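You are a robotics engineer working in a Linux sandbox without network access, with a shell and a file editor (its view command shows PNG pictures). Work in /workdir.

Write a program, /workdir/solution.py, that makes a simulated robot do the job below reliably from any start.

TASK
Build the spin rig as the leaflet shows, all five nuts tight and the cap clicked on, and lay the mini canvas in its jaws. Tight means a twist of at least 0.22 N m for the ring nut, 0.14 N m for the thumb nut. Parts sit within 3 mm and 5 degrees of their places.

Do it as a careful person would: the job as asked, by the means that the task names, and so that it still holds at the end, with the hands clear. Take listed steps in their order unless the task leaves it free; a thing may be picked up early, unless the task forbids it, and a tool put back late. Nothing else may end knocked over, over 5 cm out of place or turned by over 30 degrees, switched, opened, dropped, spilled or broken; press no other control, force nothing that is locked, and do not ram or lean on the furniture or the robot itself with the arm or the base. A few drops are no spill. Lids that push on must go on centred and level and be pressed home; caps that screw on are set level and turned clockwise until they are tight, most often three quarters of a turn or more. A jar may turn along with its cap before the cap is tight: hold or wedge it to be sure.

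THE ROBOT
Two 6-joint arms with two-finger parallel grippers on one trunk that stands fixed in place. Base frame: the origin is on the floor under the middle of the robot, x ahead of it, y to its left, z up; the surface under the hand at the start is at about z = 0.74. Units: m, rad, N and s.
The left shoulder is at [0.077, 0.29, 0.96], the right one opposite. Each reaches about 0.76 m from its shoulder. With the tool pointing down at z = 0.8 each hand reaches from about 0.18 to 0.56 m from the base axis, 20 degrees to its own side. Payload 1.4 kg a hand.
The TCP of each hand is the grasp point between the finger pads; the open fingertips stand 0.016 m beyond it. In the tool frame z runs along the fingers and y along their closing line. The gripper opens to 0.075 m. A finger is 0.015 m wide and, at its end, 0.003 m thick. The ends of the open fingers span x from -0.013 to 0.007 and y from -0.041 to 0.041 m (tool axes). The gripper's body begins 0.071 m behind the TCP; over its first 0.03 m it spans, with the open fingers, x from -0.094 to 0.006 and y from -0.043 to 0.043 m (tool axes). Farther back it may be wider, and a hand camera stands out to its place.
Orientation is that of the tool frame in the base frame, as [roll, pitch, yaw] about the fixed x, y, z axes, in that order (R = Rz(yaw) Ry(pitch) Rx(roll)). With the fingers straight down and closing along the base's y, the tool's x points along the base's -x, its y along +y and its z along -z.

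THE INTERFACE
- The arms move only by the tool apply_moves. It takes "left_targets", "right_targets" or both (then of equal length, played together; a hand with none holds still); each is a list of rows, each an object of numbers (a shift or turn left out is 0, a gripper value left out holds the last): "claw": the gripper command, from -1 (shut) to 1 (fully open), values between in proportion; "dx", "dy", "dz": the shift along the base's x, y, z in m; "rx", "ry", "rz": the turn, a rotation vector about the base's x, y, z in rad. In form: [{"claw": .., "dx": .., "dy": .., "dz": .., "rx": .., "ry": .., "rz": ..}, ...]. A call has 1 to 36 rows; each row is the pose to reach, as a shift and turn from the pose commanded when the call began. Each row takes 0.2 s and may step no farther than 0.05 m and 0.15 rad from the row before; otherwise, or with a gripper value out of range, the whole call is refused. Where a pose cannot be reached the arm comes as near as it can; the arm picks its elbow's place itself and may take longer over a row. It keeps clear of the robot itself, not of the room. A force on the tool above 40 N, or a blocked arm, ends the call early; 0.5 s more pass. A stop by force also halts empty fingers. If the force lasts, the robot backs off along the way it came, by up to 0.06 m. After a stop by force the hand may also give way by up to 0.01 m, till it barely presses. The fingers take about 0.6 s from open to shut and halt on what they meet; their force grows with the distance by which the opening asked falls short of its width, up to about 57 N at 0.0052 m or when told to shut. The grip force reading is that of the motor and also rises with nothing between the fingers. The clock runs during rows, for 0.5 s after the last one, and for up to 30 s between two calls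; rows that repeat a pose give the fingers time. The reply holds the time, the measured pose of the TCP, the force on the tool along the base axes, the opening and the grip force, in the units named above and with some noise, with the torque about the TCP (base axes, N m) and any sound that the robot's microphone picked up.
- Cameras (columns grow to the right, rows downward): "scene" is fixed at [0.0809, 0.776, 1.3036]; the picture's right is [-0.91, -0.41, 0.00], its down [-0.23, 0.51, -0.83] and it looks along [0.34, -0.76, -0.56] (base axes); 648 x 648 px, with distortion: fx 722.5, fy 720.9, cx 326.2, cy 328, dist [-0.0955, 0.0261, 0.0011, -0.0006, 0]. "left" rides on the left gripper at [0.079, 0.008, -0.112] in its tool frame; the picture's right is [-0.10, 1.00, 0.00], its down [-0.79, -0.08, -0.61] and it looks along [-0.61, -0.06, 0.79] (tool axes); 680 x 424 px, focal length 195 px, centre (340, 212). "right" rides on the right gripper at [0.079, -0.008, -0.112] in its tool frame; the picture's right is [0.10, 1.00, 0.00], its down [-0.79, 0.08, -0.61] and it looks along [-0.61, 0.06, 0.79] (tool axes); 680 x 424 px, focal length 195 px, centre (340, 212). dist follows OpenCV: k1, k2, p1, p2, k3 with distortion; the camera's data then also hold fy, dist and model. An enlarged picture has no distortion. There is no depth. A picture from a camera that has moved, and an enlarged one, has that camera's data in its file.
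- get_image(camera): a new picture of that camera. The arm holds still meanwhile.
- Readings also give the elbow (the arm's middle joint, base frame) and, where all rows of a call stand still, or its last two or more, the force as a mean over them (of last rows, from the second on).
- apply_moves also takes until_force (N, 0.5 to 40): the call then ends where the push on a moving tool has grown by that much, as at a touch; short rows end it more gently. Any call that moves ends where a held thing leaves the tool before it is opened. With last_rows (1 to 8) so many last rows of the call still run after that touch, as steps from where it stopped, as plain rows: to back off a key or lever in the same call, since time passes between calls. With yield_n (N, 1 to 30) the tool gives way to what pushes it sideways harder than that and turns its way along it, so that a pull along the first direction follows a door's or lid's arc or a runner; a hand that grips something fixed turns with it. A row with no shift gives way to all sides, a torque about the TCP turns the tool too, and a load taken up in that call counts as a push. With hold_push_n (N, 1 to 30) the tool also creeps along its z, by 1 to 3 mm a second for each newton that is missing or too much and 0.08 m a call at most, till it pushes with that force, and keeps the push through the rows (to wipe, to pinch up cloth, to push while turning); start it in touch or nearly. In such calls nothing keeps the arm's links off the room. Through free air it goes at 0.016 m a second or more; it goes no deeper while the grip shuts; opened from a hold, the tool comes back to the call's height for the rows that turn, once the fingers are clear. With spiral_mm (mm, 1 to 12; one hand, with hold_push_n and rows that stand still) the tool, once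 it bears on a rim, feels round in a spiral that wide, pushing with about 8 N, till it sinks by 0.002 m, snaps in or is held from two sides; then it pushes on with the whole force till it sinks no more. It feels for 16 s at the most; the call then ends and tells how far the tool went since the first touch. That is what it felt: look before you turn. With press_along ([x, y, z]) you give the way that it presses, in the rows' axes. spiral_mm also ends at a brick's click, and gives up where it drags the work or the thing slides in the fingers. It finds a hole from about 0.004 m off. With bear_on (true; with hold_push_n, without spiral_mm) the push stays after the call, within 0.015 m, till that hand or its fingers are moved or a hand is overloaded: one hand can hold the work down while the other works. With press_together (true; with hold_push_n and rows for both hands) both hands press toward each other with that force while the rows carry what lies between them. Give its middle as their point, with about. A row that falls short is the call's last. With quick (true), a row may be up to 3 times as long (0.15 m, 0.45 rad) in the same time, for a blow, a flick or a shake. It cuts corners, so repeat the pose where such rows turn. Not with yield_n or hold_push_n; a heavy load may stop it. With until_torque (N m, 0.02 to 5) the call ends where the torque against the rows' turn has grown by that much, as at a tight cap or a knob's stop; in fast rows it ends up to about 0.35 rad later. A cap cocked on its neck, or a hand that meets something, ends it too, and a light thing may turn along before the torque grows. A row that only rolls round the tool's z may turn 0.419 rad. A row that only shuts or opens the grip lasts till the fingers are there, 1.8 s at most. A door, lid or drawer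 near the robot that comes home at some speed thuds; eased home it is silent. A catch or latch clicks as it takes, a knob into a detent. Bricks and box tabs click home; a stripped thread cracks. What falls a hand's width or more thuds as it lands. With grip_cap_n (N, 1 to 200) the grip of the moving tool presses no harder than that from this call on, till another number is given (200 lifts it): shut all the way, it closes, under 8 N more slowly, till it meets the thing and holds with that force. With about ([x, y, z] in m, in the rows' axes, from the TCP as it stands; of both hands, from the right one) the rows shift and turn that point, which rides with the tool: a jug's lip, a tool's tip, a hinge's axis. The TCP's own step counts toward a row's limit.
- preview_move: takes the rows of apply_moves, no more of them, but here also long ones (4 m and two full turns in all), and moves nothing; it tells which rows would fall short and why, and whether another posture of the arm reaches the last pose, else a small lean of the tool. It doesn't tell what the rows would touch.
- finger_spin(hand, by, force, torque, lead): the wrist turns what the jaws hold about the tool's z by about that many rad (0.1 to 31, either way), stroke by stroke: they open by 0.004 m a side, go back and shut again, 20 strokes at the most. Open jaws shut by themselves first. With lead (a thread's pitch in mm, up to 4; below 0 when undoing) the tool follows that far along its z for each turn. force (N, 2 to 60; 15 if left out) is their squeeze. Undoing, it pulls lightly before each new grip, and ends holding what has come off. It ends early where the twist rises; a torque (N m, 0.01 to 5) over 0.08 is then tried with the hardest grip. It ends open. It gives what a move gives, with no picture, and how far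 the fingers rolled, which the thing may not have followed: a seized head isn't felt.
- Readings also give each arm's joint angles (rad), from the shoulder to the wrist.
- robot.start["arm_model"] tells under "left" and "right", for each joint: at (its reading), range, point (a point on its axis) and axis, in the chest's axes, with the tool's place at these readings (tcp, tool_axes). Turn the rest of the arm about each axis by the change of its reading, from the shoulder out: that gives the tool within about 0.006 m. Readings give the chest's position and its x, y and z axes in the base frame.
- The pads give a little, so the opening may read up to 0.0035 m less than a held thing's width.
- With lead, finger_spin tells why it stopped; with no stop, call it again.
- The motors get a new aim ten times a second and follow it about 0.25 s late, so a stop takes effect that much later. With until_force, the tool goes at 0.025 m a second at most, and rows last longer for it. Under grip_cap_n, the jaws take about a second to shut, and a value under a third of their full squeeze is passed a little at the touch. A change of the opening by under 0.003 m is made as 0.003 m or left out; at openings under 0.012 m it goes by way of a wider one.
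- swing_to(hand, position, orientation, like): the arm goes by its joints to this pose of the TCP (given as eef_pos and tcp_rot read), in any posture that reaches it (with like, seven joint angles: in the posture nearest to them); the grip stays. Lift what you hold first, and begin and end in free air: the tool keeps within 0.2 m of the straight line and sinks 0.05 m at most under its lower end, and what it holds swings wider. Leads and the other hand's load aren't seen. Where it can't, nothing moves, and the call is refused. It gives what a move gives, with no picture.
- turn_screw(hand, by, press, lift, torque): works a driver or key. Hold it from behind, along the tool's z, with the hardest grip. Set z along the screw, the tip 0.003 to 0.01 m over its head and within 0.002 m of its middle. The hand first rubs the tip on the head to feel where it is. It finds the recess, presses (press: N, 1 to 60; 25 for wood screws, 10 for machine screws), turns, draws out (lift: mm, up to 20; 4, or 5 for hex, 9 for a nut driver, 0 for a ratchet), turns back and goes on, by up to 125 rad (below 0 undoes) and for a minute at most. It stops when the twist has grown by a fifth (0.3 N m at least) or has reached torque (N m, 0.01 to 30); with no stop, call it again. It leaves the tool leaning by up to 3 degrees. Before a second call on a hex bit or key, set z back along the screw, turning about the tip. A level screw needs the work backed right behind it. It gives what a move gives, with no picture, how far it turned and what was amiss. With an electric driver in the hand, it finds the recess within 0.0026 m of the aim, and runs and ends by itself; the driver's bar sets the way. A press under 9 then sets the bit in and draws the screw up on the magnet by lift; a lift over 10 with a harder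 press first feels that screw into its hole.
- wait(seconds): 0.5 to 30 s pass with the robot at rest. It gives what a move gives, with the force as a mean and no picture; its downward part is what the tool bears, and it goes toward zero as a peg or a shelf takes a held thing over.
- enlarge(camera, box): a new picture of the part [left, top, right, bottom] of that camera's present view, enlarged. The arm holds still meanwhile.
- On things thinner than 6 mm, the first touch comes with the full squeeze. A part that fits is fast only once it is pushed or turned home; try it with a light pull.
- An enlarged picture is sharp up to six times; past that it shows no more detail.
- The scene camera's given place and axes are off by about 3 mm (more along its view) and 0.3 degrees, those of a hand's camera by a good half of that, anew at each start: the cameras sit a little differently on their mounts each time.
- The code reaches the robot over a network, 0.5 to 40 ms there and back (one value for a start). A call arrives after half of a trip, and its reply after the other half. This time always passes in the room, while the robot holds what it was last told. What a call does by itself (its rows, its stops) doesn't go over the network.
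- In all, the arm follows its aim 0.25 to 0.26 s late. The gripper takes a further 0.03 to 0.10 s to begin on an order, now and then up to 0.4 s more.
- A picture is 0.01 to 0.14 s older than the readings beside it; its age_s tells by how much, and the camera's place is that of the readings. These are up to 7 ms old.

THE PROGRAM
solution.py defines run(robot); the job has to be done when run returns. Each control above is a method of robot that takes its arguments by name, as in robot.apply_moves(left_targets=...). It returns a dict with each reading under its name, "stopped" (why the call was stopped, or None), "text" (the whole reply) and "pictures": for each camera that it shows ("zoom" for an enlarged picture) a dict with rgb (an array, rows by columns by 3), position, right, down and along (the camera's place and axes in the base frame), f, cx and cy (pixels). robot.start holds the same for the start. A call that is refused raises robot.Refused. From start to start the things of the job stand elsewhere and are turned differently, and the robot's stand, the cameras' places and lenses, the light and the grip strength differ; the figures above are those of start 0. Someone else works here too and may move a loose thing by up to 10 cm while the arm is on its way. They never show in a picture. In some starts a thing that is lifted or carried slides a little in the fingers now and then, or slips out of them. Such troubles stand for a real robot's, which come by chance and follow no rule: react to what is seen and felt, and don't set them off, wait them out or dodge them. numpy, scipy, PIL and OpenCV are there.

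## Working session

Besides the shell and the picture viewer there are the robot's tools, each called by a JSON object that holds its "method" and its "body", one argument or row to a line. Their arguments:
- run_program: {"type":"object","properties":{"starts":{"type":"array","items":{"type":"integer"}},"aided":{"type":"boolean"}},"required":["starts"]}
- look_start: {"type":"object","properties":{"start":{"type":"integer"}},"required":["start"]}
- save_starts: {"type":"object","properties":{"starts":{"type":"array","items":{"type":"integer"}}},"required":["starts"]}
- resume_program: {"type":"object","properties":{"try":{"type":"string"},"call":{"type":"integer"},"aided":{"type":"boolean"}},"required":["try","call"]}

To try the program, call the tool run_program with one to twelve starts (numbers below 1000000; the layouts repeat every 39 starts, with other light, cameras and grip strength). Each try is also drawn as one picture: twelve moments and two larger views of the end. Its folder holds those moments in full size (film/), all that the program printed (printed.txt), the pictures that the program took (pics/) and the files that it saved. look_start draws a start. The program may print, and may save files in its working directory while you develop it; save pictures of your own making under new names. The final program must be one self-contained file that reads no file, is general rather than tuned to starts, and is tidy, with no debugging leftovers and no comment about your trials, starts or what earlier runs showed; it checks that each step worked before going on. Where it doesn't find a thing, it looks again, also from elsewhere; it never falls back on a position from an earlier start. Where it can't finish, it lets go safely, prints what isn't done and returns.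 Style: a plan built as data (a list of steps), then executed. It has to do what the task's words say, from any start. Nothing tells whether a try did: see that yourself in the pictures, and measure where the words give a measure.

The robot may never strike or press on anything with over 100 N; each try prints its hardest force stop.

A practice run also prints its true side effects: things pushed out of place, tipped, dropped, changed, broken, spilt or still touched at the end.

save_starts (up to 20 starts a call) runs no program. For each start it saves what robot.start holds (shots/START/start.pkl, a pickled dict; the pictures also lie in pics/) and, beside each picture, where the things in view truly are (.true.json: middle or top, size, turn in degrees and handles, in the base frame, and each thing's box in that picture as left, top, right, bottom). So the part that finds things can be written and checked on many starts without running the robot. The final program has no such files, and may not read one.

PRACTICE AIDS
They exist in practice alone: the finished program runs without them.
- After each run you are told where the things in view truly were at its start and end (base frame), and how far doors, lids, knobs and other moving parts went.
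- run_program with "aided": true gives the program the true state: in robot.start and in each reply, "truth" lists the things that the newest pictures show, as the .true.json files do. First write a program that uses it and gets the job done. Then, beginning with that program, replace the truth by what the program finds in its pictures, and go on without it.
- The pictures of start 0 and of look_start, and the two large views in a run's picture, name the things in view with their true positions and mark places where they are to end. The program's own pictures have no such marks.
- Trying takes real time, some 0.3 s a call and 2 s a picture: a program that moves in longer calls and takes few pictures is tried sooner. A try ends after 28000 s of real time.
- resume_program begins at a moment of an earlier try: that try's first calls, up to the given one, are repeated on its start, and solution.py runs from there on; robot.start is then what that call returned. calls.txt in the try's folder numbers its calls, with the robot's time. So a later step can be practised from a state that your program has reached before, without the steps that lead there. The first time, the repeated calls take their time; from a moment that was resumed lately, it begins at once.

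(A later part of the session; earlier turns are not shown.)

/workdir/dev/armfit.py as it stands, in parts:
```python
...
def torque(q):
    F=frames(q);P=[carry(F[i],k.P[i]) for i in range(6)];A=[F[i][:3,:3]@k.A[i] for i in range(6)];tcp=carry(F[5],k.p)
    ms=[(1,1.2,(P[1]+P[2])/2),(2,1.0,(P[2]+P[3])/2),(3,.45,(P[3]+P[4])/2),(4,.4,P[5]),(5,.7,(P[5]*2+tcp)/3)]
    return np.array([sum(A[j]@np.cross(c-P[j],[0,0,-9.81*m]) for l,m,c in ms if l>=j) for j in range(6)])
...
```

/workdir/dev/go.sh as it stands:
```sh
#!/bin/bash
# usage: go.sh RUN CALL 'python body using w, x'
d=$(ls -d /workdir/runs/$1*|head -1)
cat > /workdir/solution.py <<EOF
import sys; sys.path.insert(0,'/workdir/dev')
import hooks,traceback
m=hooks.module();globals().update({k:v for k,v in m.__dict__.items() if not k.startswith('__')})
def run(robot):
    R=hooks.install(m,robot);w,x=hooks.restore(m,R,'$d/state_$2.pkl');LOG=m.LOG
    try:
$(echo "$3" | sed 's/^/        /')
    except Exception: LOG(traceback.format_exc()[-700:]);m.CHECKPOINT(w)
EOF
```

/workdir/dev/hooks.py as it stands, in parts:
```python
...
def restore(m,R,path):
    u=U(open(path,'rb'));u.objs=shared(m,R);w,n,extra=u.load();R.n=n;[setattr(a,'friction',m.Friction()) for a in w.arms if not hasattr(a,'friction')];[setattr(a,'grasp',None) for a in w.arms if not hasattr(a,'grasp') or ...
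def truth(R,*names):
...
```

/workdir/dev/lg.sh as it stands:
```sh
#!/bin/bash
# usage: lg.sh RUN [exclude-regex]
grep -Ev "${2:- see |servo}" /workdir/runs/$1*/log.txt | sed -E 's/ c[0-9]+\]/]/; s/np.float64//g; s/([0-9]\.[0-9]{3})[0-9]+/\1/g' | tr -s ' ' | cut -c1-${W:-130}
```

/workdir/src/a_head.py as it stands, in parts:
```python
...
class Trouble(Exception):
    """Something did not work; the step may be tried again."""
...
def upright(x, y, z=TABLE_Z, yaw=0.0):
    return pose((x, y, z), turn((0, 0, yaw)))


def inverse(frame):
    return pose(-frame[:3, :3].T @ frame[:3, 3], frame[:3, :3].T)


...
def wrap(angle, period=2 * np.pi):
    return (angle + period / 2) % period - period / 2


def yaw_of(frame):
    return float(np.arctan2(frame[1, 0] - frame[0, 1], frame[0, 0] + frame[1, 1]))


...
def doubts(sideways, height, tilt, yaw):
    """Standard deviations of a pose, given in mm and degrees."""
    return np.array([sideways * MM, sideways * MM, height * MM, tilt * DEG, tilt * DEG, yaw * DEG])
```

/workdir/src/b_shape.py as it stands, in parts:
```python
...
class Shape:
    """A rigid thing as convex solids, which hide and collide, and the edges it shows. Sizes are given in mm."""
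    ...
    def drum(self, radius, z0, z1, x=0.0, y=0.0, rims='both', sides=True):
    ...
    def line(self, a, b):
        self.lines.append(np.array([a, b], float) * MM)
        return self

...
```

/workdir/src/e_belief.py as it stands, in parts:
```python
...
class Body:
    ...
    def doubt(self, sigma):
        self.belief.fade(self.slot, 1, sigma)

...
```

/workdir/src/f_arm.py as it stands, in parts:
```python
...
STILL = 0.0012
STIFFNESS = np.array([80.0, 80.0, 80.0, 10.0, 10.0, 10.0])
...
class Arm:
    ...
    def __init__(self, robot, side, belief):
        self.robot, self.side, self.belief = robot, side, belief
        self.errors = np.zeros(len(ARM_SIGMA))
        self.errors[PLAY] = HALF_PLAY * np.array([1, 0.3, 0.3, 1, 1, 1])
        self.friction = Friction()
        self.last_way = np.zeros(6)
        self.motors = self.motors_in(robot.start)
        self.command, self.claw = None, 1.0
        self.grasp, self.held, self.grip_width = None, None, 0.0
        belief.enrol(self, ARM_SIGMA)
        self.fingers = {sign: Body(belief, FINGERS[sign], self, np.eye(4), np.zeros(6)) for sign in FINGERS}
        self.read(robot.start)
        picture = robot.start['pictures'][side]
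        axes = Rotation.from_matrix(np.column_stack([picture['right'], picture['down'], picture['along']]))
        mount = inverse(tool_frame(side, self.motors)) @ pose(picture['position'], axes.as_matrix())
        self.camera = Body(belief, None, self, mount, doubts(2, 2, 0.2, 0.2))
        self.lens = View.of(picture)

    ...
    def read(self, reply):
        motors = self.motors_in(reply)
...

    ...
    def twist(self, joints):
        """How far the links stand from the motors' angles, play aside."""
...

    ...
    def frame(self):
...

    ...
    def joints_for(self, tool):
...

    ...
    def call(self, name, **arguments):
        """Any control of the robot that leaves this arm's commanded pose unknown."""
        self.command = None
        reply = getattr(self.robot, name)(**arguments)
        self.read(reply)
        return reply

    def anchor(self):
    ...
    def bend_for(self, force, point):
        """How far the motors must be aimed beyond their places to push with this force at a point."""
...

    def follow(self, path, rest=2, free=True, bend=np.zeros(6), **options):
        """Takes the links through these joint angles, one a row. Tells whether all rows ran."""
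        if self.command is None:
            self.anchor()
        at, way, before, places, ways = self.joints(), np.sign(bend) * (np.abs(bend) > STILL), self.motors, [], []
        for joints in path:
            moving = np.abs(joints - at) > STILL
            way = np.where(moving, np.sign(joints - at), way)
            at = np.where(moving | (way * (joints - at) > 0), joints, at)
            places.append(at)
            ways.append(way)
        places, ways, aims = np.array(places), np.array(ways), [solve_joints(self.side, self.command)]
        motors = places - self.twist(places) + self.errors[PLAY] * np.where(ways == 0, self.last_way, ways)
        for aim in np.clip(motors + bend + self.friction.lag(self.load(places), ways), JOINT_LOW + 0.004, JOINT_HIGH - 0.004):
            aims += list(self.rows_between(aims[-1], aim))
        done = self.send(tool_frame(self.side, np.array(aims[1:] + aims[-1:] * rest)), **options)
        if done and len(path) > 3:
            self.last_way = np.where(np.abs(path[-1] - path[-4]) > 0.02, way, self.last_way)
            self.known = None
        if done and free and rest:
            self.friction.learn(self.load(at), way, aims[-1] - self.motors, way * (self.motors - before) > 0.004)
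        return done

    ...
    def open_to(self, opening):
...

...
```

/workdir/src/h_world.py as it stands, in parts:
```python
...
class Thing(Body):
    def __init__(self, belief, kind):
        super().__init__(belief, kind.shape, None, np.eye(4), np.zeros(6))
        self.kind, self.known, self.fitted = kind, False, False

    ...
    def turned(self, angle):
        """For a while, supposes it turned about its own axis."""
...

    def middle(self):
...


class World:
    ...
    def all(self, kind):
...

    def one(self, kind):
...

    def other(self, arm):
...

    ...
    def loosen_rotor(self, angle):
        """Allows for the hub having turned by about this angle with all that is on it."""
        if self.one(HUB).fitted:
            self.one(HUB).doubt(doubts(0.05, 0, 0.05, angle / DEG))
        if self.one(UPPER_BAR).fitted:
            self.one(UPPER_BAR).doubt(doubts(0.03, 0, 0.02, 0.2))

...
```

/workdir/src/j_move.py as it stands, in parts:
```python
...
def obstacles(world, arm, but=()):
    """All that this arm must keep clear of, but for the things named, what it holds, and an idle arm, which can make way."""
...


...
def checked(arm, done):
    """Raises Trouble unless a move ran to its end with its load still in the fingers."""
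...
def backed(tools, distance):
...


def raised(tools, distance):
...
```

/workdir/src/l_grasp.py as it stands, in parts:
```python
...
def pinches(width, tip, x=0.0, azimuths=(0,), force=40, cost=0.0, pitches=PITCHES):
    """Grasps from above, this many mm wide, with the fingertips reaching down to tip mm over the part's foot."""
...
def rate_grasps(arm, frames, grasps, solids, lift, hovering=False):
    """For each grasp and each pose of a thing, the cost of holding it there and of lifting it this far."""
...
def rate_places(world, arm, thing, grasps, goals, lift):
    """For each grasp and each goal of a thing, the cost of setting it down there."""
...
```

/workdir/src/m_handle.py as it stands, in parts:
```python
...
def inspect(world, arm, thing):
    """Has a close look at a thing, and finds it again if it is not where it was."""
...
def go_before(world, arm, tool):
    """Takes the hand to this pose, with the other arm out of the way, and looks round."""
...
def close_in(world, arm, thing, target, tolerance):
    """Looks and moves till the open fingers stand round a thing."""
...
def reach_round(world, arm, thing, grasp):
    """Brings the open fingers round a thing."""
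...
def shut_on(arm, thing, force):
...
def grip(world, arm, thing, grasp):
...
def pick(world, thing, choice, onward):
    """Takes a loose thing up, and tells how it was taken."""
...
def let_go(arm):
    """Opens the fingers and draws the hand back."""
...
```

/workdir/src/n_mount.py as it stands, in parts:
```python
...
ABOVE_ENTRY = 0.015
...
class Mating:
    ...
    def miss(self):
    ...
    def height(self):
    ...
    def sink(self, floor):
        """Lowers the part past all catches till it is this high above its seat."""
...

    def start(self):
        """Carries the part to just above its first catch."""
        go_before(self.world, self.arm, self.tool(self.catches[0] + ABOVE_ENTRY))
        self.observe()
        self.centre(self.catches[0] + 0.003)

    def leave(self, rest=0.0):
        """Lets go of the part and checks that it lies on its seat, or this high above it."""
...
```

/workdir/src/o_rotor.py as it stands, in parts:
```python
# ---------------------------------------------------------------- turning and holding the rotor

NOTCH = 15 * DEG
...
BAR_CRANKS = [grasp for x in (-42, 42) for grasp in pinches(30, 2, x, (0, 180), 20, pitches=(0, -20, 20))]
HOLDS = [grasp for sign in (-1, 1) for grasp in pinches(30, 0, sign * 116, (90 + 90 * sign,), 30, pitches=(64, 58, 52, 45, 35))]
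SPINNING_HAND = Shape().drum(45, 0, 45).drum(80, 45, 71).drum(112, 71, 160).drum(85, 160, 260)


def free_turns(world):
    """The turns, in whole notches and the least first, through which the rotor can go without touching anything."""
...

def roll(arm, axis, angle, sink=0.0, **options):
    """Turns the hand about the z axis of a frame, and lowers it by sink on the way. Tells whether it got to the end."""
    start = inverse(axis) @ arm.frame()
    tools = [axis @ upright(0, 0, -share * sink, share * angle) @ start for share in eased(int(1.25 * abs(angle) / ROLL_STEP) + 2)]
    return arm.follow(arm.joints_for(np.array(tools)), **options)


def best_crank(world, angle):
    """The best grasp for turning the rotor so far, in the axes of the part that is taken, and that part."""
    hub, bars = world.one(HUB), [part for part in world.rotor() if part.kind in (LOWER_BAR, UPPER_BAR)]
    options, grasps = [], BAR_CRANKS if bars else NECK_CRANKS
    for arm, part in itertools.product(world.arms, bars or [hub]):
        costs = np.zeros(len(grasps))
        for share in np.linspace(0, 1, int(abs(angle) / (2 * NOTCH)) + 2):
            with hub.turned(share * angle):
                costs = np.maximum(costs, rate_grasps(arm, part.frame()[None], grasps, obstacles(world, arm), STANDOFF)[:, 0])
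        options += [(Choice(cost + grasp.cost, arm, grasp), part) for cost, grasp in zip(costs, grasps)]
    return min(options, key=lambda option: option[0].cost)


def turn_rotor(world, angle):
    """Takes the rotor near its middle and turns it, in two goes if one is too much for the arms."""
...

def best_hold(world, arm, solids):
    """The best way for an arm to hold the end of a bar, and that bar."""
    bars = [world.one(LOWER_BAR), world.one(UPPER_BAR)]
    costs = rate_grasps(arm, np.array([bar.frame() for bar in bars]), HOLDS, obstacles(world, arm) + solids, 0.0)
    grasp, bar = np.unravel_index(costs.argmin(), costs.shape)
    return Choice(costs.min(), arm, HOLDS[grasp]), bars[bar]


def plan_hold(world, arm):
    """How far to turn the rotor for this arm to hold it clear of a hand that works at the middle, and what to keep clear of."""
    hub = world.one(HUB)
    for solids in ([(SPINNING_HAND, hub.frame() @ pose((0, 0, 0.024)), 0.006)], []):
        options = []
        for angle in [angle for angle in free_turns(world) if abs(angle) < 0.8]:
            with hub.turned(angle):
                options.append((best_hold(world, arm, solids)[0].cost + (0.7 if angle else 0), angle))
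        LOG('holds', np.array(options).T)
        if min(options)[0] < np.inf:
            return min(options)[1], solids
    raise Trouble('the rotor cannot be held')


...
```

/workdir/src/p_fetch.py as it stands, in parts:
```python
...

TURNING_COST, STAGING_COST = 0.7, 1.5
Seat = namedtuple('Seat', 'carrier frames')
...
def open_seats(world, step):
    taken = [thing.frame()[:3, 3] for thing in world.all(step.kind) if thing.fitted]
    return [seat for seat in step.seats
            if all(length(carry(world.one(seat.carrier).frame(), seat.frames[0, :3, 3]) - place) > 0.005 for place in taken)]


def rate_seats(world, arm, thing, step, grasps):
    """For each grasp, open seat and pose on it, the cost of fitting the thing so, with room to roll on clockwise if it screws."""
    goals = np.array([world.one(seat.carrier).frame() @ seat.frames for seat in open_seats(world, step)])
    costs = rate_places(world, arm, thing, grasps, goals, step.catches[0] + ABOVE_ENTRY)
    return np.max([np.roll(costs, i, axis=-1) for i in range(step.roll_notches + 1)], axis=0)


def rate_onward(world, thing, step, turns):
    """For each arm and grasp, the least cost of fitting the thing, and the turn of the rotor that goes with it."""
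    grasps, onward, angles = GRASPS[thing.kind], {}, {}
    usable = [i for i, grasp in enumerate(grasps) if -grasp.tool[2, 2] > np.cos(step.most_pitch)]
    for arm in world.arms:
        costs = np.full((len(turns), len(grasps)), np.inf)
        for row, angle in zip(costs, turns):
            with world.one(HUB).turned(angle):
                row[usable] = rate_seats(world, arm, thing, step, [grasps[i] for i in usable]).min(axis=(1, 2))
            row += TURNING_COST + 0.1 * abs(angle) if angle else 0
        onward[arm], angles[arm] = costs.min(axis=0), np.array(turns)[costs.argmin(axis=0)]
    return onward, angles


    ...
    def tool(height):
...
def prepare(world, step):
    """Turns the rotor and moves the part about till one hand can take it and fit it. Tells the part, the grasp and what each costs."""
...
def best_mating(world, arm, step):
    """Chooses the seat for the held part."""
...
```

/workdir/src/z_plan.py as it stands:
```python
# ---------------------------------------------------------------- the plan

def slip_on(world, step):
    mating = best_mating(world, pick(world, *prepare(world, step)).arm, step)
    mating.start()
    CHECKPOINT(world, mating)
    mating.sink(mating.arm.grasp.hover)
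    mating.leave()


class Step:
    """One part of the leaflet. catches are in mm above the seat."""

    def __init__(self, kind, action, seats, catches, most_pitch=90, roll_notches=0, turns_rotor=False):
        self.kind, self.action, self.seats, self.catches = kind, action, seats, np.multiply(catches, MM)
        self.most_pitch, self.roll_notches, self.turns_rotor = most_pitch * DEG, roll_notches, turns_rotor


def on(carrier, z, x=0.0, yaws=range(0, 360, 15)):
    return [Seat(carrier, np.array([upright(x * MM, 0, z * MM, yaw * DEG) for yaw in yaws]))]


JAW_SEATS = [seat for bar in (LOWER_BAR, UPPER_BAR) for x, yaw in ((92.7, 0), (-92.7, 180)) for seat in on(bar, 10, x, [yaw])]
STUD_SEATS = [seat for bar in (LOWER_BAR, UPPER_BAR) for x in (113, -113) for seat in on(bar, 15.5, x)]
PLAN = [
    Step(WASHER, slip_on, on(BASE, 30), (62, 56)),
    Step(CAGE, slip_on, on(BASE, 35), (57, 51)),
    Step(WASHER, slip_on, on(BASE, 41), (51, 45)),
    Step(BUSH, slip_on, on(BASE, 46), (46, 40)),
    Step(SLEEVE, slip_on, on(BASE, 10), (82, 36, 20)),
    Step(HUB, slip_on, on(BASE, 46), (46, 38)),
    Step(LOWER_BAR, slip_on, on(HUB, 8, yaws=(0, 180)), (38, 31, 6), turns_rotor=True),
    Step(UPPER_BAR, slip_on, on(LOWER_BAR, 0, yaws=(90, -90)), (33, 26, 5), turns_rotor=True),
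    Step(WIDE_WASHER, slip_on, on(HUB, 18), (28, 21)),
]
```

{"method": "resume_program", "body": {
  "try": "038_start0",
  "call": 506,
  "aided": true
}}

```text
start 0: the program ran to its end; ended at 759 s after 27 calls; force stops 0; side effects: spin high is still touched; spin ring is still touched; picture: runs/039_start0/film.png
truly, at the start (base frame, m): round rig base middle [0.348, 0.043, 0.786], turned -86.0 degrees; bearing washer middle [0.2, -0.21, 0.754], turned 88.0 degrees; bearing washer middle [0.182, -0.314, 0.754], turned 91.0 degrees; ball cage middle [0.198, -0.262, 0.755], turned 88.0 degrees; splash sleeve middle [0.475, -0.167, 0.757], turned -113.0 degrees; bronze bush middle [0.322, -0.219, 0.759], turned -28.0 degrees; rig hub middle [0.364, -0.298, 0.76], turned -64.0 degrees; lower cross bar middle [0.298, 0.187, 0.753], turned -5.0 degrees; upper cross bar middle [0.357, 0.268, 0.753], turned 5.0 degrees; wide clamp washer middle [0.194, -0.368, 0.754], turned 88.0 degrees; canvas jaw middle [0.354, -0.099, 0.76], turned -158.0 degrees; canvas jaw middle [0.198, -0.091, 0.76], turned -177.0 degrees; canvas jaw middle [0.498, -0.043, 0.76], turned -104.0 degrees; canvas jaw middle [0.327, -0.42, 0.76], turned 8.0 degrees; mini canvas middle [0.57, 0.267, 0.795], turned -110.0 degrees; ring nut middle [0.478, -0.4, 0.746], turned 48.0 degrees
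truly, at the end (base frame, m): round rig base middle [0.348, 0.043, 0.786], turned -86.0 degrees; splash sleeve middle [0.348, 0.044, 0.768], turned -54.0 degrees; bronze bush middle [0.347, 0.043, 0.805], turned -104.0 degrees; rig hub middle [0.347, 0.043, 0.806], turned 16.0 degrees; lower cross bar middle [0.346, 0.043, 0.807], turned -163.0 degrees; upper cross bar middle [0.346, 0.043, 0.807], turned -71.0 degrees; wide clamp washer middle [0.346, 0.043, 0.806], turned 33.0 degrees; canvas jaw middle [0.354, -0.099, 0.76], turned -158.0 degrees; canvas jaw middle [0.198, -0.091, 0.76], turned -177.0 degrees; canvas jaw middle [0.498, -0.043, 0.76], turned -104.0 degrees; canvas jaw middle [0.327, -0.42, 0.76], turned 8.0 degrees; mini canvas middle [0.57, 0.267, 0.795], turned -110.0 degrees; ring nut middle [0.347, 0.043, 0.814], turned 91.0 degrees; thumb nut middle [0.278, 0.369, 0.745], turned 96.0 degrees; thumb nut middle [0.173, 0.01, 0.745], turned -97.0 degrees; thumb nut middle [0.335, 0.341, 0.745], turned -101.0 degrees
```

```bash
cd /workdir && W=260 dev/lg.sh 039 " see |servo" | tail -42
```

```text
[507 717s] shut 8 j6 -91.2 lag6 -15 F [ 3.6 3.9 -0.1] Tz -0.02 gf 6.5 [136.0, 14.0] [0.348, 0.044, 0.814]
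[508 719s] roll 10 j6 -81.4 lag6 16 F [-3.2 -6.7 -0.1] Tz 0.13 gf 6.8 [126.0, 13.0] [0.347, 0.043, 0.814]
[509 720s] roll 20 j6 -71.6 lag6 18 F [-2. -3.3 -1.1] Tz 0.10 gf 6.3 [117.0, 13.0] [0.347, 0.043, 0.814]
[510 722s] roll 30 j6 -61.8 lag6 16 F [-4.9 -7.7 -0.4] Tz 0.11 gf 6.5 [107.0, 13.0] [0.347, 0.043, 0.814]
[511 724s] roll 40 j6 -52.9 lag6 26 F [-5. -8.5 0.3] Tz 0.22 gf 6.9 [98.0, 13.0] [0.347, 0.043, 0.814]
[512 726s] roll 50 j6 -44.0 lag6 37 F [-6. -8.8 0.2] Tz 0.31 gf 8.5 [92.0, 12.0] [0.347, 0.043, 0.814]
[513 727s] roll 60 j6 -34.6 lag6 36 F [-5.7 -8.7 -0.3] Tz 0.27 gf 10.3 [91.0, 11.0] [0.347, 0.043, 0.814]
[514 729s] roll 70 j6 -25.0 lag6 29 F [-6.7 -8.5 -0.2] Tz 0.19 gf 8.3 [91.0, 11.0] [0.347, 0.043, 0.814]
[515 730s] shut 14 j6 -24.8 lag6 26 F [-6.9 -9. -0.3] Tz 0.21 gf 11.1 [91.0, 11.0] [0.347, 0.043, 0.814]
[516 732s] roll 80 j6 -16.6 lag6 44 F [-5.4 -8.3 0.4] Tz 0.34 gf 10.1 [89.0, 11.0] [0.347, 0.043, 0.814]
[517 733s] roll 90 j6 -7.5 lag6 45 F [-6.6 -6.3 -0.3] Tz 0.36 gf 12.6 [86.0, 10.0] [0.347, 0.043, 0.814]
[518 735s] roll 100 j6 2.7 lag6 26 F [-5.7 -7.2 -0.7] Tz 0.19 gf 10.5 [86.0, 10.0] [0.347, 0.043, 0.814]
[519 737s] roll 110 j6 11.4 lag6 32 F [ 4.9 4.1 -0.7] Tz 0.26 gf 11.7 [86.0, 10.0] [0.347, 0.043, 0.814]
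[520 738s] shut 22 j6 11.4 lag6 32 F [ 4.5 5.2 -0.5] Tz 0.30 gf 20.8 [86.0, 10.0] [0.347, 0.043, 0.814]
[521 740s] roll 120 j6 21.2 lag6 23 F [ 7.3 8.3 -1. ] Tz 0.18 gf 21.1 [86.0, 10.0] [0.347, 0.043, 0.814]
[522 742s] roll 130 j6 29.5 lag6 37 F [5.5 4.4 0.3] Tz 0.32 gf 17.8 [85.0, 10.0] [0.347, 0.043, 0.814]
[523 745s] ! apply_moves {} right joints allow a turn about the tool's z of: [1.222, -2.793] | stopped in row 6 (right hand): the held thing left the tool; the commanded pose is now the measured one
[523 745s] roll 140 j6 40.2 lag6 0 F [-0.2 0.2 -0.1] Tz 0.02 gf 43.8 [91.0, 16.0] [0.347, 0.043, 0.814]
[525 747s] roll 150 j6 49.4 lag6 15 F [ 9.1 6.2 -0.2] Tz 0.03 gf 43.7 [91.0, 16.0] [0.347, 0.043, 0.814]
[526 748s] shut 35 j6 49.4 lag6 15 F [ 9.8 6.8 -0.7] Tz 0.09 gf 44.1 [91.0, 16.0] [0.347, 0.043, 0.814]
[527 750s] roll 160 j6 58.8 lag6 14 F [ 8.2 5.4 -1.1] Tz 0.09 gf 43.9 [91.0, 16.0] [0.347, 0.043, 0.814]
[528 751s] roll 170 j6 68.7 lag6 9 F [ 9.2 5.8 -0.9] Tz 0.09 gf 43.8 [91.0, 16.0] [0.347, 0.043, 0.814]
[529 753s] roll 180 j6 78.1 lag6 14 F [ 8.4 3.9 -1.5] Tz 0.04 gf 43.9 [91.0, 16.0] [0.347, 0.043, 0.814]
[530 754s] shut 57 j6 78.2 lag6 10 F [ 7.9 3.6 -1.8] Tz 0.07 gf 42.8 [91.0, 16.0] [0.347, 0.043, 0.814]
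[531 756s] roll 190 j6 88.3 lag6 6 F [ 8.7 4.1 -1.1] Tz 0.10 gf 43.8 [91.0, 16.0] [0.347, 0.043, 0.814]
[532 757s] roll 200 j6 97.9 lag6 12 F [ 8.9 2.9 -2.8] Tz 0.09 gf 43.7 [91.0, 16.0] [0.347, 0.043, 0.814]
[533 759s] roll 210 j6 108.3 lag6 8 F [ 7.4 2.9 -1.1] Tz 0.07 gf 43.2 [91.0, 16.0] [0.347, 0.043, 0.814]
```

```bash
cd /workdir && dev/go.sh 038 506 "
win=x;a=win.arm;nut=w.one(RING_NUT)
def show(tag):
    lag=solve_joints(a.side,a.command)-a.motors if a.command is not None else np.zeros(6)
    t={x['name']:x for x in R.last['truth']}
    LOG(tag,'j6 %.1f'%(a.motors[5]/DEG),'lag6 %.0f'%(lag[5]*1000),'Tz %.2f'%a.torque[2],'gf',R.last[a.side+'_grasp_force'],'op %.1f'%(a.opening*1000),[t[k]['yaw'] for k in ('ring nut','rig hub') if k in t],t['ring nut']['centre'])
a.shut(9);show('shut')
LOG(roll(a,nut.frame(),-win.angle,free=False,until_torque=0.1));show('stop')
a.open_to(.048);show('open')
close_in(w,a,nut,lambda:nut.frame()@upright(0,0,0,-.9)@win.grasp.tool,0.0014);m.CHECKPOINT(w,win)
a.shut(57);show('shut');start=a.frame();ang=0
for i in range(26):
    ang+=2 if i<14 else 4
    a.follow(a.joints_for(nut.frame()@upright(0,0,0,-ang*DEG)@inverse(nut.frame())@start)[None],free=False,rest=1);show(' roll %d'%ang)
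"
```

```text
(no output)
```

{"method": "resume_program", "body": {
  "try": "038_start0",
  "call": 506,
  "aided": true
}}

```text
start 0: the program ran to its end; ended at 751 s after 36 calls; force stops 0; side effects: spin ring is still touched; picture: runs/040_start0/film.png
truly, at the start (base frame, m): round rig base middle [0.348, 0.043, 0.786], turned -86.0 degrees; bearing washer middle [0.2, -0.21, 0.754], turned 88.0 degrees; bearing washer middle [0.182, -0.314, 0.754], turned 91.0 degrees; ball cage middle [0.198, -0.262, 0.755], turned 88.0 degrees; splash sleeve middle [0.475, -0.167, 0.757], turned -113.0 degrees; bronze bush middle [0.322, -0.219, 0.759], turned -28.0 degrees; rig hub middle [0.364, -0.298, 0.76], turned -64.0 degrees; lower cross bar middle [0.298, 0.187, 0.753], turned -5.0 degrees; upper cross bar middle [0.357, 0.268, 0.753], turned 5.0 degrees; wide clamp washer middle [0.194, -0.368, 0.754], turned 88.0 degrees; canvas jaw middle [0.354, -0.099, 0.76], turned -158.0 degrees; canvas jaw middle [0.198, -0.091, 0.76], turned -177.0 degrees; canvas jaw middle [0.498, -0.043, 0.76], turned -104.0 degrees; canvas jaw middle [0.327, -0.42, 0.76], turned 8.0 degrees; mini canvas middle [0.57, 0.267, 0.795], turned -110.0 degrees; ring nut middle [0.478, -0.4, 0.746], turned 48.0 degrees
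truly, at the end (base frame, m): round rig base middle [0.348, 0.043, 0.786], turned -86.0 degrees; splash sleeve middle [0.348, 0.044, 0.768], turned -54.0 degrees; bronze bush middle [0.348, 0.043, 0.805], turned -142.0 degrees; rig hub middle [0.348, 0.044, 0.806], turned -42.0 degrees; lower cross bar middle [0.347, 0.044, 0.808], turned 139.0 degrees; upper cross bar middle [0.347, 0.044, 0.808], turned -129.0 degrees; wide clamp washer middle [0.347, 0.044, 0.806], turned -24.0 degrees; canvas jaw middle [0.354, -0.099, 0.76], turned -158.0 degrees; canvas jaw middle [0.198, -0.091, 0.76], turned -177.0 degrees; canvas jaw middle [0.498, -0.043, 0.76], turned -104.0 degrees; canvas jaw middle [0.327, -0.42, 0.76], turned 8.0 degrees; mini canvas middle [0.57, 0.267, 0.795], turned -110.0 degrees; ring nut middle [0.348, 0.044, 0.814], turned 21.0 degrees; thumb nut middle [0.278, 0.369, 0.745], turned 96.0 degrees; thumb nut middle [0.173, 0.01, 0.745], turned -97.0 degrees; thumb nut middle [0.335, 0.341, 0.745], turned -101.0 degrees
```

```bash
cd /workdir && W=260 dev/lg.sh 040 " see |servo" | tail -42
```

```text
[507 717s] shut j6 -91.2 lag6 -14 Tz -0.06 gf 11.6 op 34.5 [136.0, 14.0] [0.348, 0.044, 0.814]
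[508 721s] ! apply_moves {'until_torque': 0.1} right joints allow a turn about the tool's z of: [3.142, -1.047] | stopped in row 12 (right hand): the torque grew by the amount asked; the commanded pose is now the measured one
[508 721s] False
[508 721s] stop j6 -51.2 lag6 0 Tz -0.07 gf 11.7 op 34.5 [95.0, 13.0] [0.348, 0.044, 0.814]
[510 723s] open j6 -51.3 lag6 2 Tz -0.03 gf 0.1 op 47.5 [96.0, 14.0] [0.348, 0.043, 0.814]
[515 726s] SAVED 515
[516 727s] shut j6 -41.6 lag6 -11 Tz -0.05 gf 57.0 op 34.7 [96.0, 14.0] [0.347, 0.043, 0.814]
[517 728s] roll 2 j6 -40.2 lag6 22 Tz 0.07 gf 57.2 op 34.7 [94.0, 12.0] [0.347, 0.042, 0.814]
[518 729s] roll 4 j6 -39.0 lag6 34 Tz 0.26 gf 57.1 op 34.7 [93.0, 12.0] [0.347, 0.042, 0.814]
[519 730s] roll 6 j6 -37.4 lag6 39 Tz 0.29 gf 57.3 op 34.7 [91.0, 12.0] [0.347, 0.043, 0.814]
[520 731s] roll 8 j6 -35.9 lag6 46 Tz 0.31 gf 57.2 op 34.7 [90.0, 11.0] [0.347, 0.043, 0.814]
[521 732s] roll 10 j6 -34.1 lag6 45 Tz 0.38 gf 57.0 op 34.7 [88.0, 11.0] [0.347, 0.043, 0.814]
[522 733s] roll 12 j6 -32.5 lag6 51 Tz 0.43 gf 57.1 op 34.7 [86.0, 10.0] [0.347, 0.043, 0.814]
[523 734s] roll 14 j6 -30.9 lag6 54 Tz 0.46 gf 57.1 op 34.7 [85.0, 10.0] [0.347, 0.043, 0.814]
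[524 735s] roll 16 j6 -29.2 lag6 57 Tz 0.50 gf 56.6 op 34.7 [83.0, 9.0] [0.347, 0.043, 0.814]
[525 736s] roll 18 j6 -27.5 lag6 60 Tz 0.51 gf 57.2 op 34.7 [81.0, 8.0] [0.347, 0.043, 0.814]
[526 737s] roll 20 j6 -25.8 lag6 62 Tz 0.56 gf 57.3 op 34.7 [79.0, 8.0] [0.347, 0.043, 0.814]
[527 738s] roll 22 j6 -24.1 lag6 65 Tz 0.58 gf 56.7 op 34.7 [77.0, 7.0] [0.347, 0.043, 0.814]
[528 738s] roll 24 j6 -22.7 lag6 73 Tz 0.63 gf 57.0 op 34.7 [76.0, 6.0] [0.347, 0.043, 0.814]
[529 739s] roll 26 j6 -20.8 lag6 72 Tz 0.65 gf 56.4 op 34.7 [74.0, 5.0] [0.347, 0.043, 0.814]
[530 740s] roll 28 j6 -19.3 lag6 77 Tz 0.63 gf 57.1 op 34.7 [72.0, 5.0] [0.347, 0.043, 0.814]
[531 741s] roll 32 j6 -15.9 lag6 83 Tz 0.76 gf 56.5 op 34.7 [69.0, 3.0] [0.347, 0.043, 0.814]
[532 742s] roll 36 j6 -12.8 lag6 92 Tz 0.79 gf 56.7 op 34.7 [65.0, 1.0] [0.347, 0.043, 0.814]
[533 743s] roll 40 j6 -6.6 lag6 48 Tz 0.38 gf 57.1 op 34.7 [59.0, -4.0] [0.347, 0.043, 0.814]
[534 744s] roll 44 j6 -4.3 lag6 71 Tz 0.50 gf 57.2 op 34.7 [56.0, -7.0] [0.347, 0.043, 0.814]
[535 745s] roll 48 j6 2.6 lag6 15 Tz 0.07 gf 57.3 op 34.7 [48.0, -15.0] [0.347, 0.043, 0.814]
[536 746s] roll 52 j6 6.4 lag6 11 Tz 0.07 gf 57.2 op 34.7 [44.0, -19.0] [0.347, 0.043, 0.814]
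[537 747s] roll 56 j6 9.7 lag6 17 Tz 0.07 gf 56.1 op 34.7 [41.0, -22.0] [0.347, 0.044, 0.814]
[538 748s] roll 60 j6 13.5 lag6 15 Tz 0.05 gf 57.1 op 34.7 [36.0, -26.0] [0.347, 0.043, 0.814]
[539 748s] roll 64 j6 17.0 lag6 18 Tz 0.05 gf 57.3 op 34.7 [32.0, -30.0] [0.348, 0.044, 0.814]
[540 750s] roll 68 j6 20.7 lag6 18 Tz 0.05 gf 56.8 op 34.7 [28.0, -34.0] [0.348, 0.044, 0.814]
[541 750s] roll 72 j6 24.6 lag6 13 Tz 0.05 gf 56.6 op 34.7 [24.0, -39.0] [0.348, 0.044, 0.814]
[542 751s] roll 76 j6 27.8 lag6 22 Tz 0.08 gf 57.3 op 34.7 [21.0, -42.0] [0.348, 0.044, 0.814]
```

```bash
cd /workdir
python - <<'E'
p='src/o_rotor.py';s=open(p).read()
s=s[:s.index("def plan_hold(")].rstrip()+'\n'
s=s.replace("SPINNING_HAND = Shape().drum(45, 0, 45).drum(80, 45, 71).drum(112, 71, 160).drum(85, 160, 260)\n","")
s=s.replace("HOLDS = [grasp for sign in (-1, 1) for grasp in pinches(30, 0, sign * 116, (90 + 90 * sign,), 30, pitches=(64, 58, 52, 45, 35))]\n","")
s=s[:s.index("def best_hold(")].rstrip()+'\n'
s=s.replace("turning and holding the rotor","turning the rotor")
open(p,'w').write(s)
open('src/q_screw.py','w').write('''# ---------------------------------------------------------------- tightening nuts

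PITCH = 1.5 * MM
TWIST_MARGIN = 1.6
SPIN_GRASPS = {RING_NUT: pinches(36, 3, force=45)[0], THUMB_NUT: pinches(18.6, 3, force=55)[0]}
HOLDS = [grasp for sign in (-1, 1) for grasp in pinches(30, 0, sign * 116, (90 + 90 * sign,), 30, pitches=(64, 58, 52, 45, 35))]
SPINNING_HAND = Shape().drum(45, 0, 45).drum(80, 45, 71).drum(112, 71, 160).drum(85, 160, 260)
Window = namedtuple('Window', 'cost arm grasp angle')
Window.__doc__ = 'A grasp from which a hand can roll clockwise by angle.'


def best_window(world, arm, nut):
    """The best stroke that an arm can make on a nut."""
    grasp, turns = SPIN_GRASPS[nut.kind], np.array([upright(0, 0, 0, -i * NOTCH) for i in range(24)])
    costs = rate_grasps(arm, nut.frame() @ turns, [grasp], obstacles(world, arm, [nut]), 0.0)[0]
    return min((Window(np.roll(costs, -first)[:count + 1].max() + 12 / count, arm, grasp._replace(tool=turns[first] @ grasp.tool), count * NOTCH)
                for first in range(24) for count in range(3, 15)), key=lambda window: window.cost)


def best_hold(world, arm):
    """The best way for an arm to hold the end of a bar, if it can out of the way of a hand at the middle, and that bar."""
    bars = [world.one(LOWER_BAR), world.one(UPPER_BAR)]
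    frames, solids = np.array([bar.frame() for bar in bars]), obstacles(world, arm)
    spinning = [(SPINNING_HAND, world.one(RING_NUT).frame(), 0.006)]
    costs = np.minimum(rate_grasps(arm, frames, HOLDS, solids + spinning, 0.0), rate_grasps(arm, frames, HOLDS, solids, 0.0) + 3)
    grasp, bar = np.unravel_index(costs.argmin(), costs.shape)
    return Choice(costs.min(), arm, HOLDS[grasp]), bars[bar]


def ready_to_spin(world, nut):
    """Turns the rotor to where a hand works well on the nut, with the other hand holding a bar if the nut is the middle one."""
    def cost(arm, angle):
        with world.one(HUB).turned(angle):
            holding = best_hold(world, world.other(arm))[0].cost if nut.kind is RING_NUT else 0
            return best_window(world, arm, nut).cost + holding + turning_cost(angle)
    turns = [angle for angle in free_turns(world) if nut.kind is not RING_NUT or abs(angle) < 0.8]
    least, angle, side = min((cost(arm, angle), angle, side) for angle in turns for side, arm in enumerate(world.arms))
    LOG('spin', side, least, angle / DEG)
    if least == np.inf:
        raise Trouble('the %s cannot be turned where it is' % nut.kind.name)
    if angle:
        turn_rotor(world, angle)
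    arm = world.arms[side]
    if nut.kind is RING_NUT:
        choice, bar = best_hold(world, world.other(arm))
        if choice.cost == np.inf:
            raise Trouble('the rotor cannot be held')
        go_before(world, choice.arm, backed(bar.frame() @ choice.grasp.tool, STANDOFF))
        grip(world, choice.arm, bar, choice.grasp)
    window = best_window(world, arm, nut)
    if window.cost == np.inf:
        raise Trouble('there is no room to turn the %s' % nut.kind.name)
    return window


def stroke(window, nut, twist):
    """Turns a gripped nut clockwise, at the last in small steps. Tells whether the wrist felt this twist."""
    arm, axis = window.arm, nut.frame()
    start, push = arm.frame(), arm.bend_for(-1.0 * UP, nut.middle())
    friction = arm.friction.terms[5, 2] * STIFFNESS[5]
    roll(arm, axis, -window.angle, PITCH * window.angle / (2 * np.pi), free=False, bend=push, until_torque=0.1)
    done, held = -wrap(yaw_of(arm.frame() @ inverse(start)) + 2) + 2, inverse(axis) @ arm.frame()
    LOG('  stroke %.0f of %.0f' % (done / DEG, window.angle / DEG), 'Tz', arm.torque[2], friction)
    for angle in np.arange(2 * DEG, min(window.angle - done, 50 * DEG), 2 * DEG):
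        checked(arm, arm.follow(arm.joints_for(axis @ upright(0, 0, 0, -angle) @ held)[None], rest=1, free=False))
        LOG('    twist', arm.torque[2])
        if arm.torque[2] - friction > twist:
            return True
    return False


def tighten(world, step):
    """Runs the nut that was put on last down its thread, stroke by stroke, till it is tight."""
    nut = next(nut for nut in world.all(step.kind) if nut.fitted and not nut.tight)
    window = ready_to_spin(world, nut)
    arm, seat = window.arm, step.seats[0].frames[0, 2, 3]
    go_before(world, arm, backed(nut.frame() @ window.grasp.tool, STANDOFF))
    reach_round(world, arm, nut, window.grasp)
    CHECKPOINT(world, window)
    for _ in range(int(12 * np.pi / window.angle) + 3):
        shut_on(arm, nut, window.grasp.force)
        heading = nut.frame()
        tight = stroke(window, nut, TWIST_MARGIN * step.twist)
        arm.open_to(window.grasp.width + 2 * FINGER_GAP)
        nut.doubt(doubts(0, 0.7, 0, 0))
        inspect(world, arm, nut)
        LOG('  nut height', (nut.local[2, 3] - seat) * 1000, tight)
        if tight:
            break
        back = wrap(yaw_of(nut.frame() @ window.grasp.tool @ inverse(arm.frame())) - 2) + 2
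        checked(arm, roll(arm, nut.frame(), back))
        close_in(world, arm, nut, lambda: nut.frame() @ window.grasp.tool, 0.0014)
    for hand in (arm, world.other(arm)):
        if hand.grasp:
            let_go(hand)
    if not tight or nut.local[2, 3] > seat + 0.002:
        raise Trouble('the %s did not come down tight' % nut.kind.name)
    nut.tight = True
'''.replace("        heading = nut.frame()\n",""))
p='src/p_fetch.py';s=open(p).read()
s=s.replace("TURNING_COST, STAGING_COST = 0.7, 1.5","STAGING_COST = 1.5")
s=s.replace("row += TURNING_COST + 0.1 * abs(angle) if angle else 0","row += turning_cost(angle)")
s=s.replace('''the cost of fitting the thing so, with room to roll on clockwise if it screws."""''','''the cost of fitting the thing so."""''')
s=s.replace('''    costs = rate_places(world, arm, thing, grasps, goals, step.catches[0] + ABOVE_ENTRY)
    return np.max([np.roll(costs, i, axis=-1) for i in range(step.roll_notches + 1)], axis=0)''','''    return rate_places(world, arm, thing, grasps, raised(goals, step.rest), step.catches[0] + ABOVE_ENTRY)''')
s=s.replace("- place) > 0.005 for","- place) > 0.008 for")
open(p,'w').write(s)
p='src/o_rotor.py';s=open(p).read()
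s=s.replace('''def roll(''','''def turning_cost(angle):
    return 0.7 + 0.1 * abs(angle) if angle else 0


def roll(''')
open(p,'w').write(s)
p='src/h_world.py';s=open(p).read()
s=s.replace("self.kind, self.known, self.fitted = kind, False, False","self.kind, self.known, self.fitted, self.tight = kind, False, False, False")
s=s.replace("doubts(0.05, 0, 0.05, angle / DEG)","doubts(0.05, 0, angle / DEG / 8, angle / DEG)")
open(p,'w').write(s)
p='src/n_mount.py';s=open(p).read()
s=s.replace('''    def start(self):''','''    def press(self, force):
        """Bears straight down on the part with this force and eases off again. Tells whether it clicked."""
        arm, joints = self.arm, self.arm.joints_for(self.tool(self.height()))
        bend = arm.bend_for(-force * UP, self.thing.frame()[:3, 3])
        arm.heard = ''
        arm.follow(np.tile(joints, (8, 1)), rest=3, free=False, bend=np.outer(np.arange(1, 9) / 8, bend))
        LOG('   pressed', force, self.miss() * ([1000] * 3 + [57.3] * 3), arm.force, arm.heard)
        arm.follow(np.tile(joints, (4, 1)), rest=0, free=False, bend=np.outer((0.75, 0.5, 0.25, 0), bend))
        return 'click' in arm.heard

    def start(self):''')
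open(p,'w').write(s)
p='src/f_arm.py';s=open(p).read()
s=s.replace("at, way, before, places, ways = self.joints(), np.sign(bend) * (np.abs(bend) > STILL), self.motors, [], []",
"lean = np.atleast_2d(bend)[-1]\n        at, way, before, places, ways = self.joints(), np.sign(lean) * (np.abs(lean) > STILL), self.motors, [], []")
s=s.replace("self.grasp, self.held, self.grip_width = None, None, 0.0","self.grasp, self.held, self.grip_width, self.heard = None, None, 0.0, ''")
s=s.replace("        self.read(reply)\n        return reply","        self.read(reply)\n        self.heard += ' '.join(line for line in reply['text'].splitlines() if 'sound' in line.lower() or 'click' in line)\n        return reply")
open(p,'w').write(s)
open('src/z_plan.py','w').write('''# ---------------------------------------------------------------- the plan

def bring(world, step):
    """Fetches the step's part and lowers it onto its seat as far as it goes by itself."""
    mating = best_mating(world, pick(world, *prepare(world, step)).arm, step)
    mating.start()
    CHECKPOINT(world, mating)
    mating.sink(step.rest + mating.arm.grasp.hover)
    return mating


def slip_on(world, step):
    bring(world, step).leave(step.rest)


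def click_on(world, step):
    mating = bring(world, step)
    if not any(mating.press(force) for force in (10, 17, 24, 31)):
        raise Trouble('the %s did not click' % step.kind.name)
    mating.leave()


class Step:
    """One thing to do with a part. It may catch at heights above its seat and comes to rest at another, all in mm."""

    def __init__(self, action, kind, seats, catches=(), rest=0.0, twist=0.0, most_pitch=90):
        self.action, self.kind, self.seats, self.twist = action, kind, seats, twist
        self.catches, self.rest, self.most_pitch = np.multiply(catches, MM), rest * MM, most_pitch * DEG
        self.turns_rotor = kind in (LOWER_BAR, UPPER_BAR, JAW, THUMB_NUT, CANVAS)


def on(carrier, z, x=0.0, yaws=range(0, 360, 15)):
    return [Seat(carrier, np.array([upright(x * MM, 0, z * MM, yaw * DEG) for yaw in yaws]))]


JAW_SEATS = [seat for bar in (LOWER_BAR, UPPER_BAR) for x, yaw in ((92.7, 0), (-92.7, 180)) for seat in on(bar, 10, x, [yaw])]
STUD_SEATS = [seat for bar in (LOWER_BAR, UPPER_BAR) for x in (113, -113) for seat in on(bar, 15.5, x)]
PLAN = [
    Step(slip_on, WASHER, on(BASE, 30), (62, 56)),
    Step(slip_on, CAGE, on(BASE, 35), (57, 51)),
    Step(slip_on, WASHER, on(BASE, 41), (51, 45)),
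    Step(slip_on, BUSH, on(BASE, 46), (46, 40)),
    Step(slip_on, SLEEVE, on(BASE, 10), (82, 36, 20)),
    Step(slip_on, HUB, on(BASE, 46), (46, 38)),
    Step(slip_on, LOWER_BAR, on(HUB, 8, yaws=(0, 180)), (38, 31, 6)),
    Step(slip_on, UPPER_BAR, on(LOWER_BAR, 0, yaws=(90, -90)), (33, 26, 5)),
    Step(slip_on, WIDE_WASHER, on(HUB, 18), (28, 21)),
    Step(slip_on, RING_NUT, on(HUB, 22), (24, 17.5), rest=4.5),
    Step(tighten, RING_NUT, on(HUB, 22), twist=0.22),
    Step(click_on, CAP, on(BASE, 86), (6,), rest=2),
    *[Step(slip_on, JAW, JAW_SEATS, (17, 5))] * 4,
    *[Step(slip_on, THUMB_NUT, STUD_SEATS, (11.5,), rest=4.5), Step(tighten, THUMB_NUT, STUD_SEATS, twist=0.14)] * 4,
]
''')
p='dev/hooks.py';s=open(p).read()
s=s.replace("return w,extra","[setattr(a,'heard','') for a in w.arms];[setattr(t,'tight',False) for t in w.things if not hasattr(t,'tight')];return w,extra")
s=s.replace("[setattr(a,'grasp',None) for a in w.arms if not hasattr(a,'grasp') or a.claw>-1];","")
open(p,'w').write(s)
E
dev/go.sh 036 418 "
PLAN[10].action(w,PLAN[10]);m.CHECKPOINT(w);LOG(hooks.truth(R,'ring nut','hub'))
step=PLAN[11];mt=best_mating(w,pick(w,*prepare(w,step)).arm,step);mt.start();m.CHECKPOINT(w,mt)
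glide(mt.arm,mt.tool(0.001),0.003,free=False);mt.observe();LOG(hooks.truth(R,'cap'))
mt.sweep(1.);mt.observe();LOG(hooks.truth(R,'cap'));m.CHECKPOINT(w,mt)
for f in (10,17,24,31):
    c=mt.press(f);mt.observe();LOG(hooks.truth(R,'cap'))
    if c: break
mt.leave();m.CHECKPOINT(w)
"
```

```text
(no output)
```

{"method": "resume_program", "body": {
  "try": "036_start0",
  "call": 418,
  "aided": true
}}

```text
start 0: the program ran to its end; ended at 777 s after 126 calls; force stops 0; side effects: none; picture: runs/041_start0/film.png
truly, at the start (base frame, m): round rig base middle [0.348, 0.043, 0.786], turned -86.0 degrees; bearing washer middle [0.2, -0.21, 0.754], turned 88.0 degrees; bearing washer middle [0.182, -0.314, 0.754], turned 91.0 degrees; ball cage middle [0.198, -0.262, 0.755], turned 88.0 degrees; splash sleeve middle [0.475, -0.167, 0.757], turned -113.0 degrees; bronze bush middle [0.322, -0.219, 0.759], turned -28.0 degrees; rig hub middle [0.364, -0.298, 0.76], turned -64.0 degrees; lower cross bar middle [0.298, 0.187, 0.753], turned -5.0 degrees; upper cross bar middle [0.357, 0.268, 0.753], turned 5.0 degrees; wide clamp washer middle [0.194, -0.368, 0.754], turned 88.0 degrees; canvas jaw middle [0.354, -0.099, 0.76], turned -158.0 degrees; canvas jaw middle [0.198, -0.091, 0.76], turned -177.0 degrees; canvas jaw middle [0.498, -0.043, 0.76], turned -104.0 degrees; canvas jaw middle [0.327, -0.42, 0.76], turned 8.0 degrees; mini canvas middle [0.57, 0.267, 0.795], turned -110.0 degrees; ring nut middle [0.478, -0.4, 0.746], turned 48.0 degrees
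truly, at the end (base frame, m): round rig base middle [0.348, 0.043, 0.786], turned -86.0 degrees; splash sleeve middle [0.348, 0.044, 0.768], turned -53.0 degrees; bronze bush middle [0.348, 0.043, 0.805], turned -104.0 degrees; rig hub middle [0.348, 0.043, 0.806], turned 76.0 degrees; lower cross bar middle [0.348, 0.043, 0.807], turned -103.0 degrees; upper cross bar middle [0.348, 0.043, 0.807], turned -14.0 degrees; wide clamp washer middle [0.348, 0.043, 0.806], turned 92.0 degrees; canvas jaw middle [0.354, -0.099, 0.76], turned -158.0 degrees; canvas jaw middle [0.198, -0.091, 0.76], turned -177.0 degrees; canvas jaw middle [0.498, -0.043, 0.76], turned -104.0 degrees; canvas jaw middle [0.327, -0.42, 0.76], turned 8.0 degrees; mini canvas middle [0.57, 0.267, 0.795], turned -110.0 degrees; ring nut middle [0.348, 0.043, 0.814], turned 149.0 degrees; spindle cap middle [0.502, -0.268, 0.745], turned 67.0 degrees; thumb nut middle [0.278, 0.369, 0.745], turned 96.0 degrees; thumb nut middle [0.173, 0.01, 0.745], turned -97.0 degrees
```

```bash
cd /workdir && W=200 dev/lg.sh 041 " see |servo" | tail -70
```

```text
[418 0s] spin 0 2.383 29.999
[418 0s] turn rotor 30 left 0.315
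[428 561s] shut 29.5 of 30.0
[446 587s] shut 29.4 of 30.0
[454 598s] SAVED 454
[455 600s] shut 34.8 of 36.0
[457 612s] stroke 210 of 210 Tz 0.09 0.099
[459 614s] nut height 3.413 False
[467 628s] shut 34.8 of 36.0
[469 641s] stroke 209 of 210 Tz 0.07 0.101
[471 642s] nut height 2.877 False
[481 658s] shut 34.8 of 36.0
[483 670s] stroke 209 of 210 Tz 0.08 0.100
[485 672s] nut height 1.987 False
[493 686s] shut 34.7 of 36.0
[495 697s] stroke 209 of 210 Tz 0.09 0.099
[497 698s] nut height 1.884 False
[501 710s] shut 34.7 of 36.0
[503 723s] stroke 209 of 210 Tz 0.09 0.099
[505 724s] nut height 0.766 False
[511 738s] shut 34.7 of 36.0
[512 743s] ! apply_moves {'until_torque': 0.1} left joints allow a turn about the tool's z of: [3.142, -0.873] | stopped in row 12 (left hand): the torque grew by the amount asked; the commanded pose 
[512 743s] stroke 41 of 210 Tz -0.25 0.095
[514 744s] twist 0.28
[515 745s] twist 0.41
[516 746s] twist 0.32
[517 747s] twist 0.46
[519 748s] nut height -0.168 True
[522 753s] SAVED 522
[522 753s] TRUE rig hub [348. 43. 806.] yaw 76.0 tilt 0; ring nut [348. 43. 814.] yaw 149.0 tilt 0
[522 753s] direct 1.034
[522 753s] approach cap right cost 1.03 3
[544 777s] start();m.CHECKPOINT(w,mt)
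 ~~~~^^^^^^^^^^^^^^^^^^^^
 File "/workdir/src/m_handle.py", line 130, in pick
 grip(world, arm, thing, choice.grasp)
 ~~~~^^^^^^^^^^^^^^^^^^^^^^^^^^^^^^^^^
 File "/workdir/src/m_handle.py", line 114, in grip
 reach_round(world, arm, thing, grasp)
 ~~~~~~~~~~~^^^^^^^^^^^^^^^^^^^^^^^^^^
 File "/workdir/src/m_handle.py", line 102, in reach_round
 close_in(world, arm, thing, target, 0.001)
 ~~~~~~~~^^^^^^^^^^^^^^^^^^^^^^^^^^^^^^^^^^^
 File "/workdir/src/m_handle.py", line 90, in close_in
 raise Trouble('the fingers did not get round the %s' % thing.kind.name)
sol.Trouble: the fingers did not get round the cap

[544 777s] SAVED 544
```

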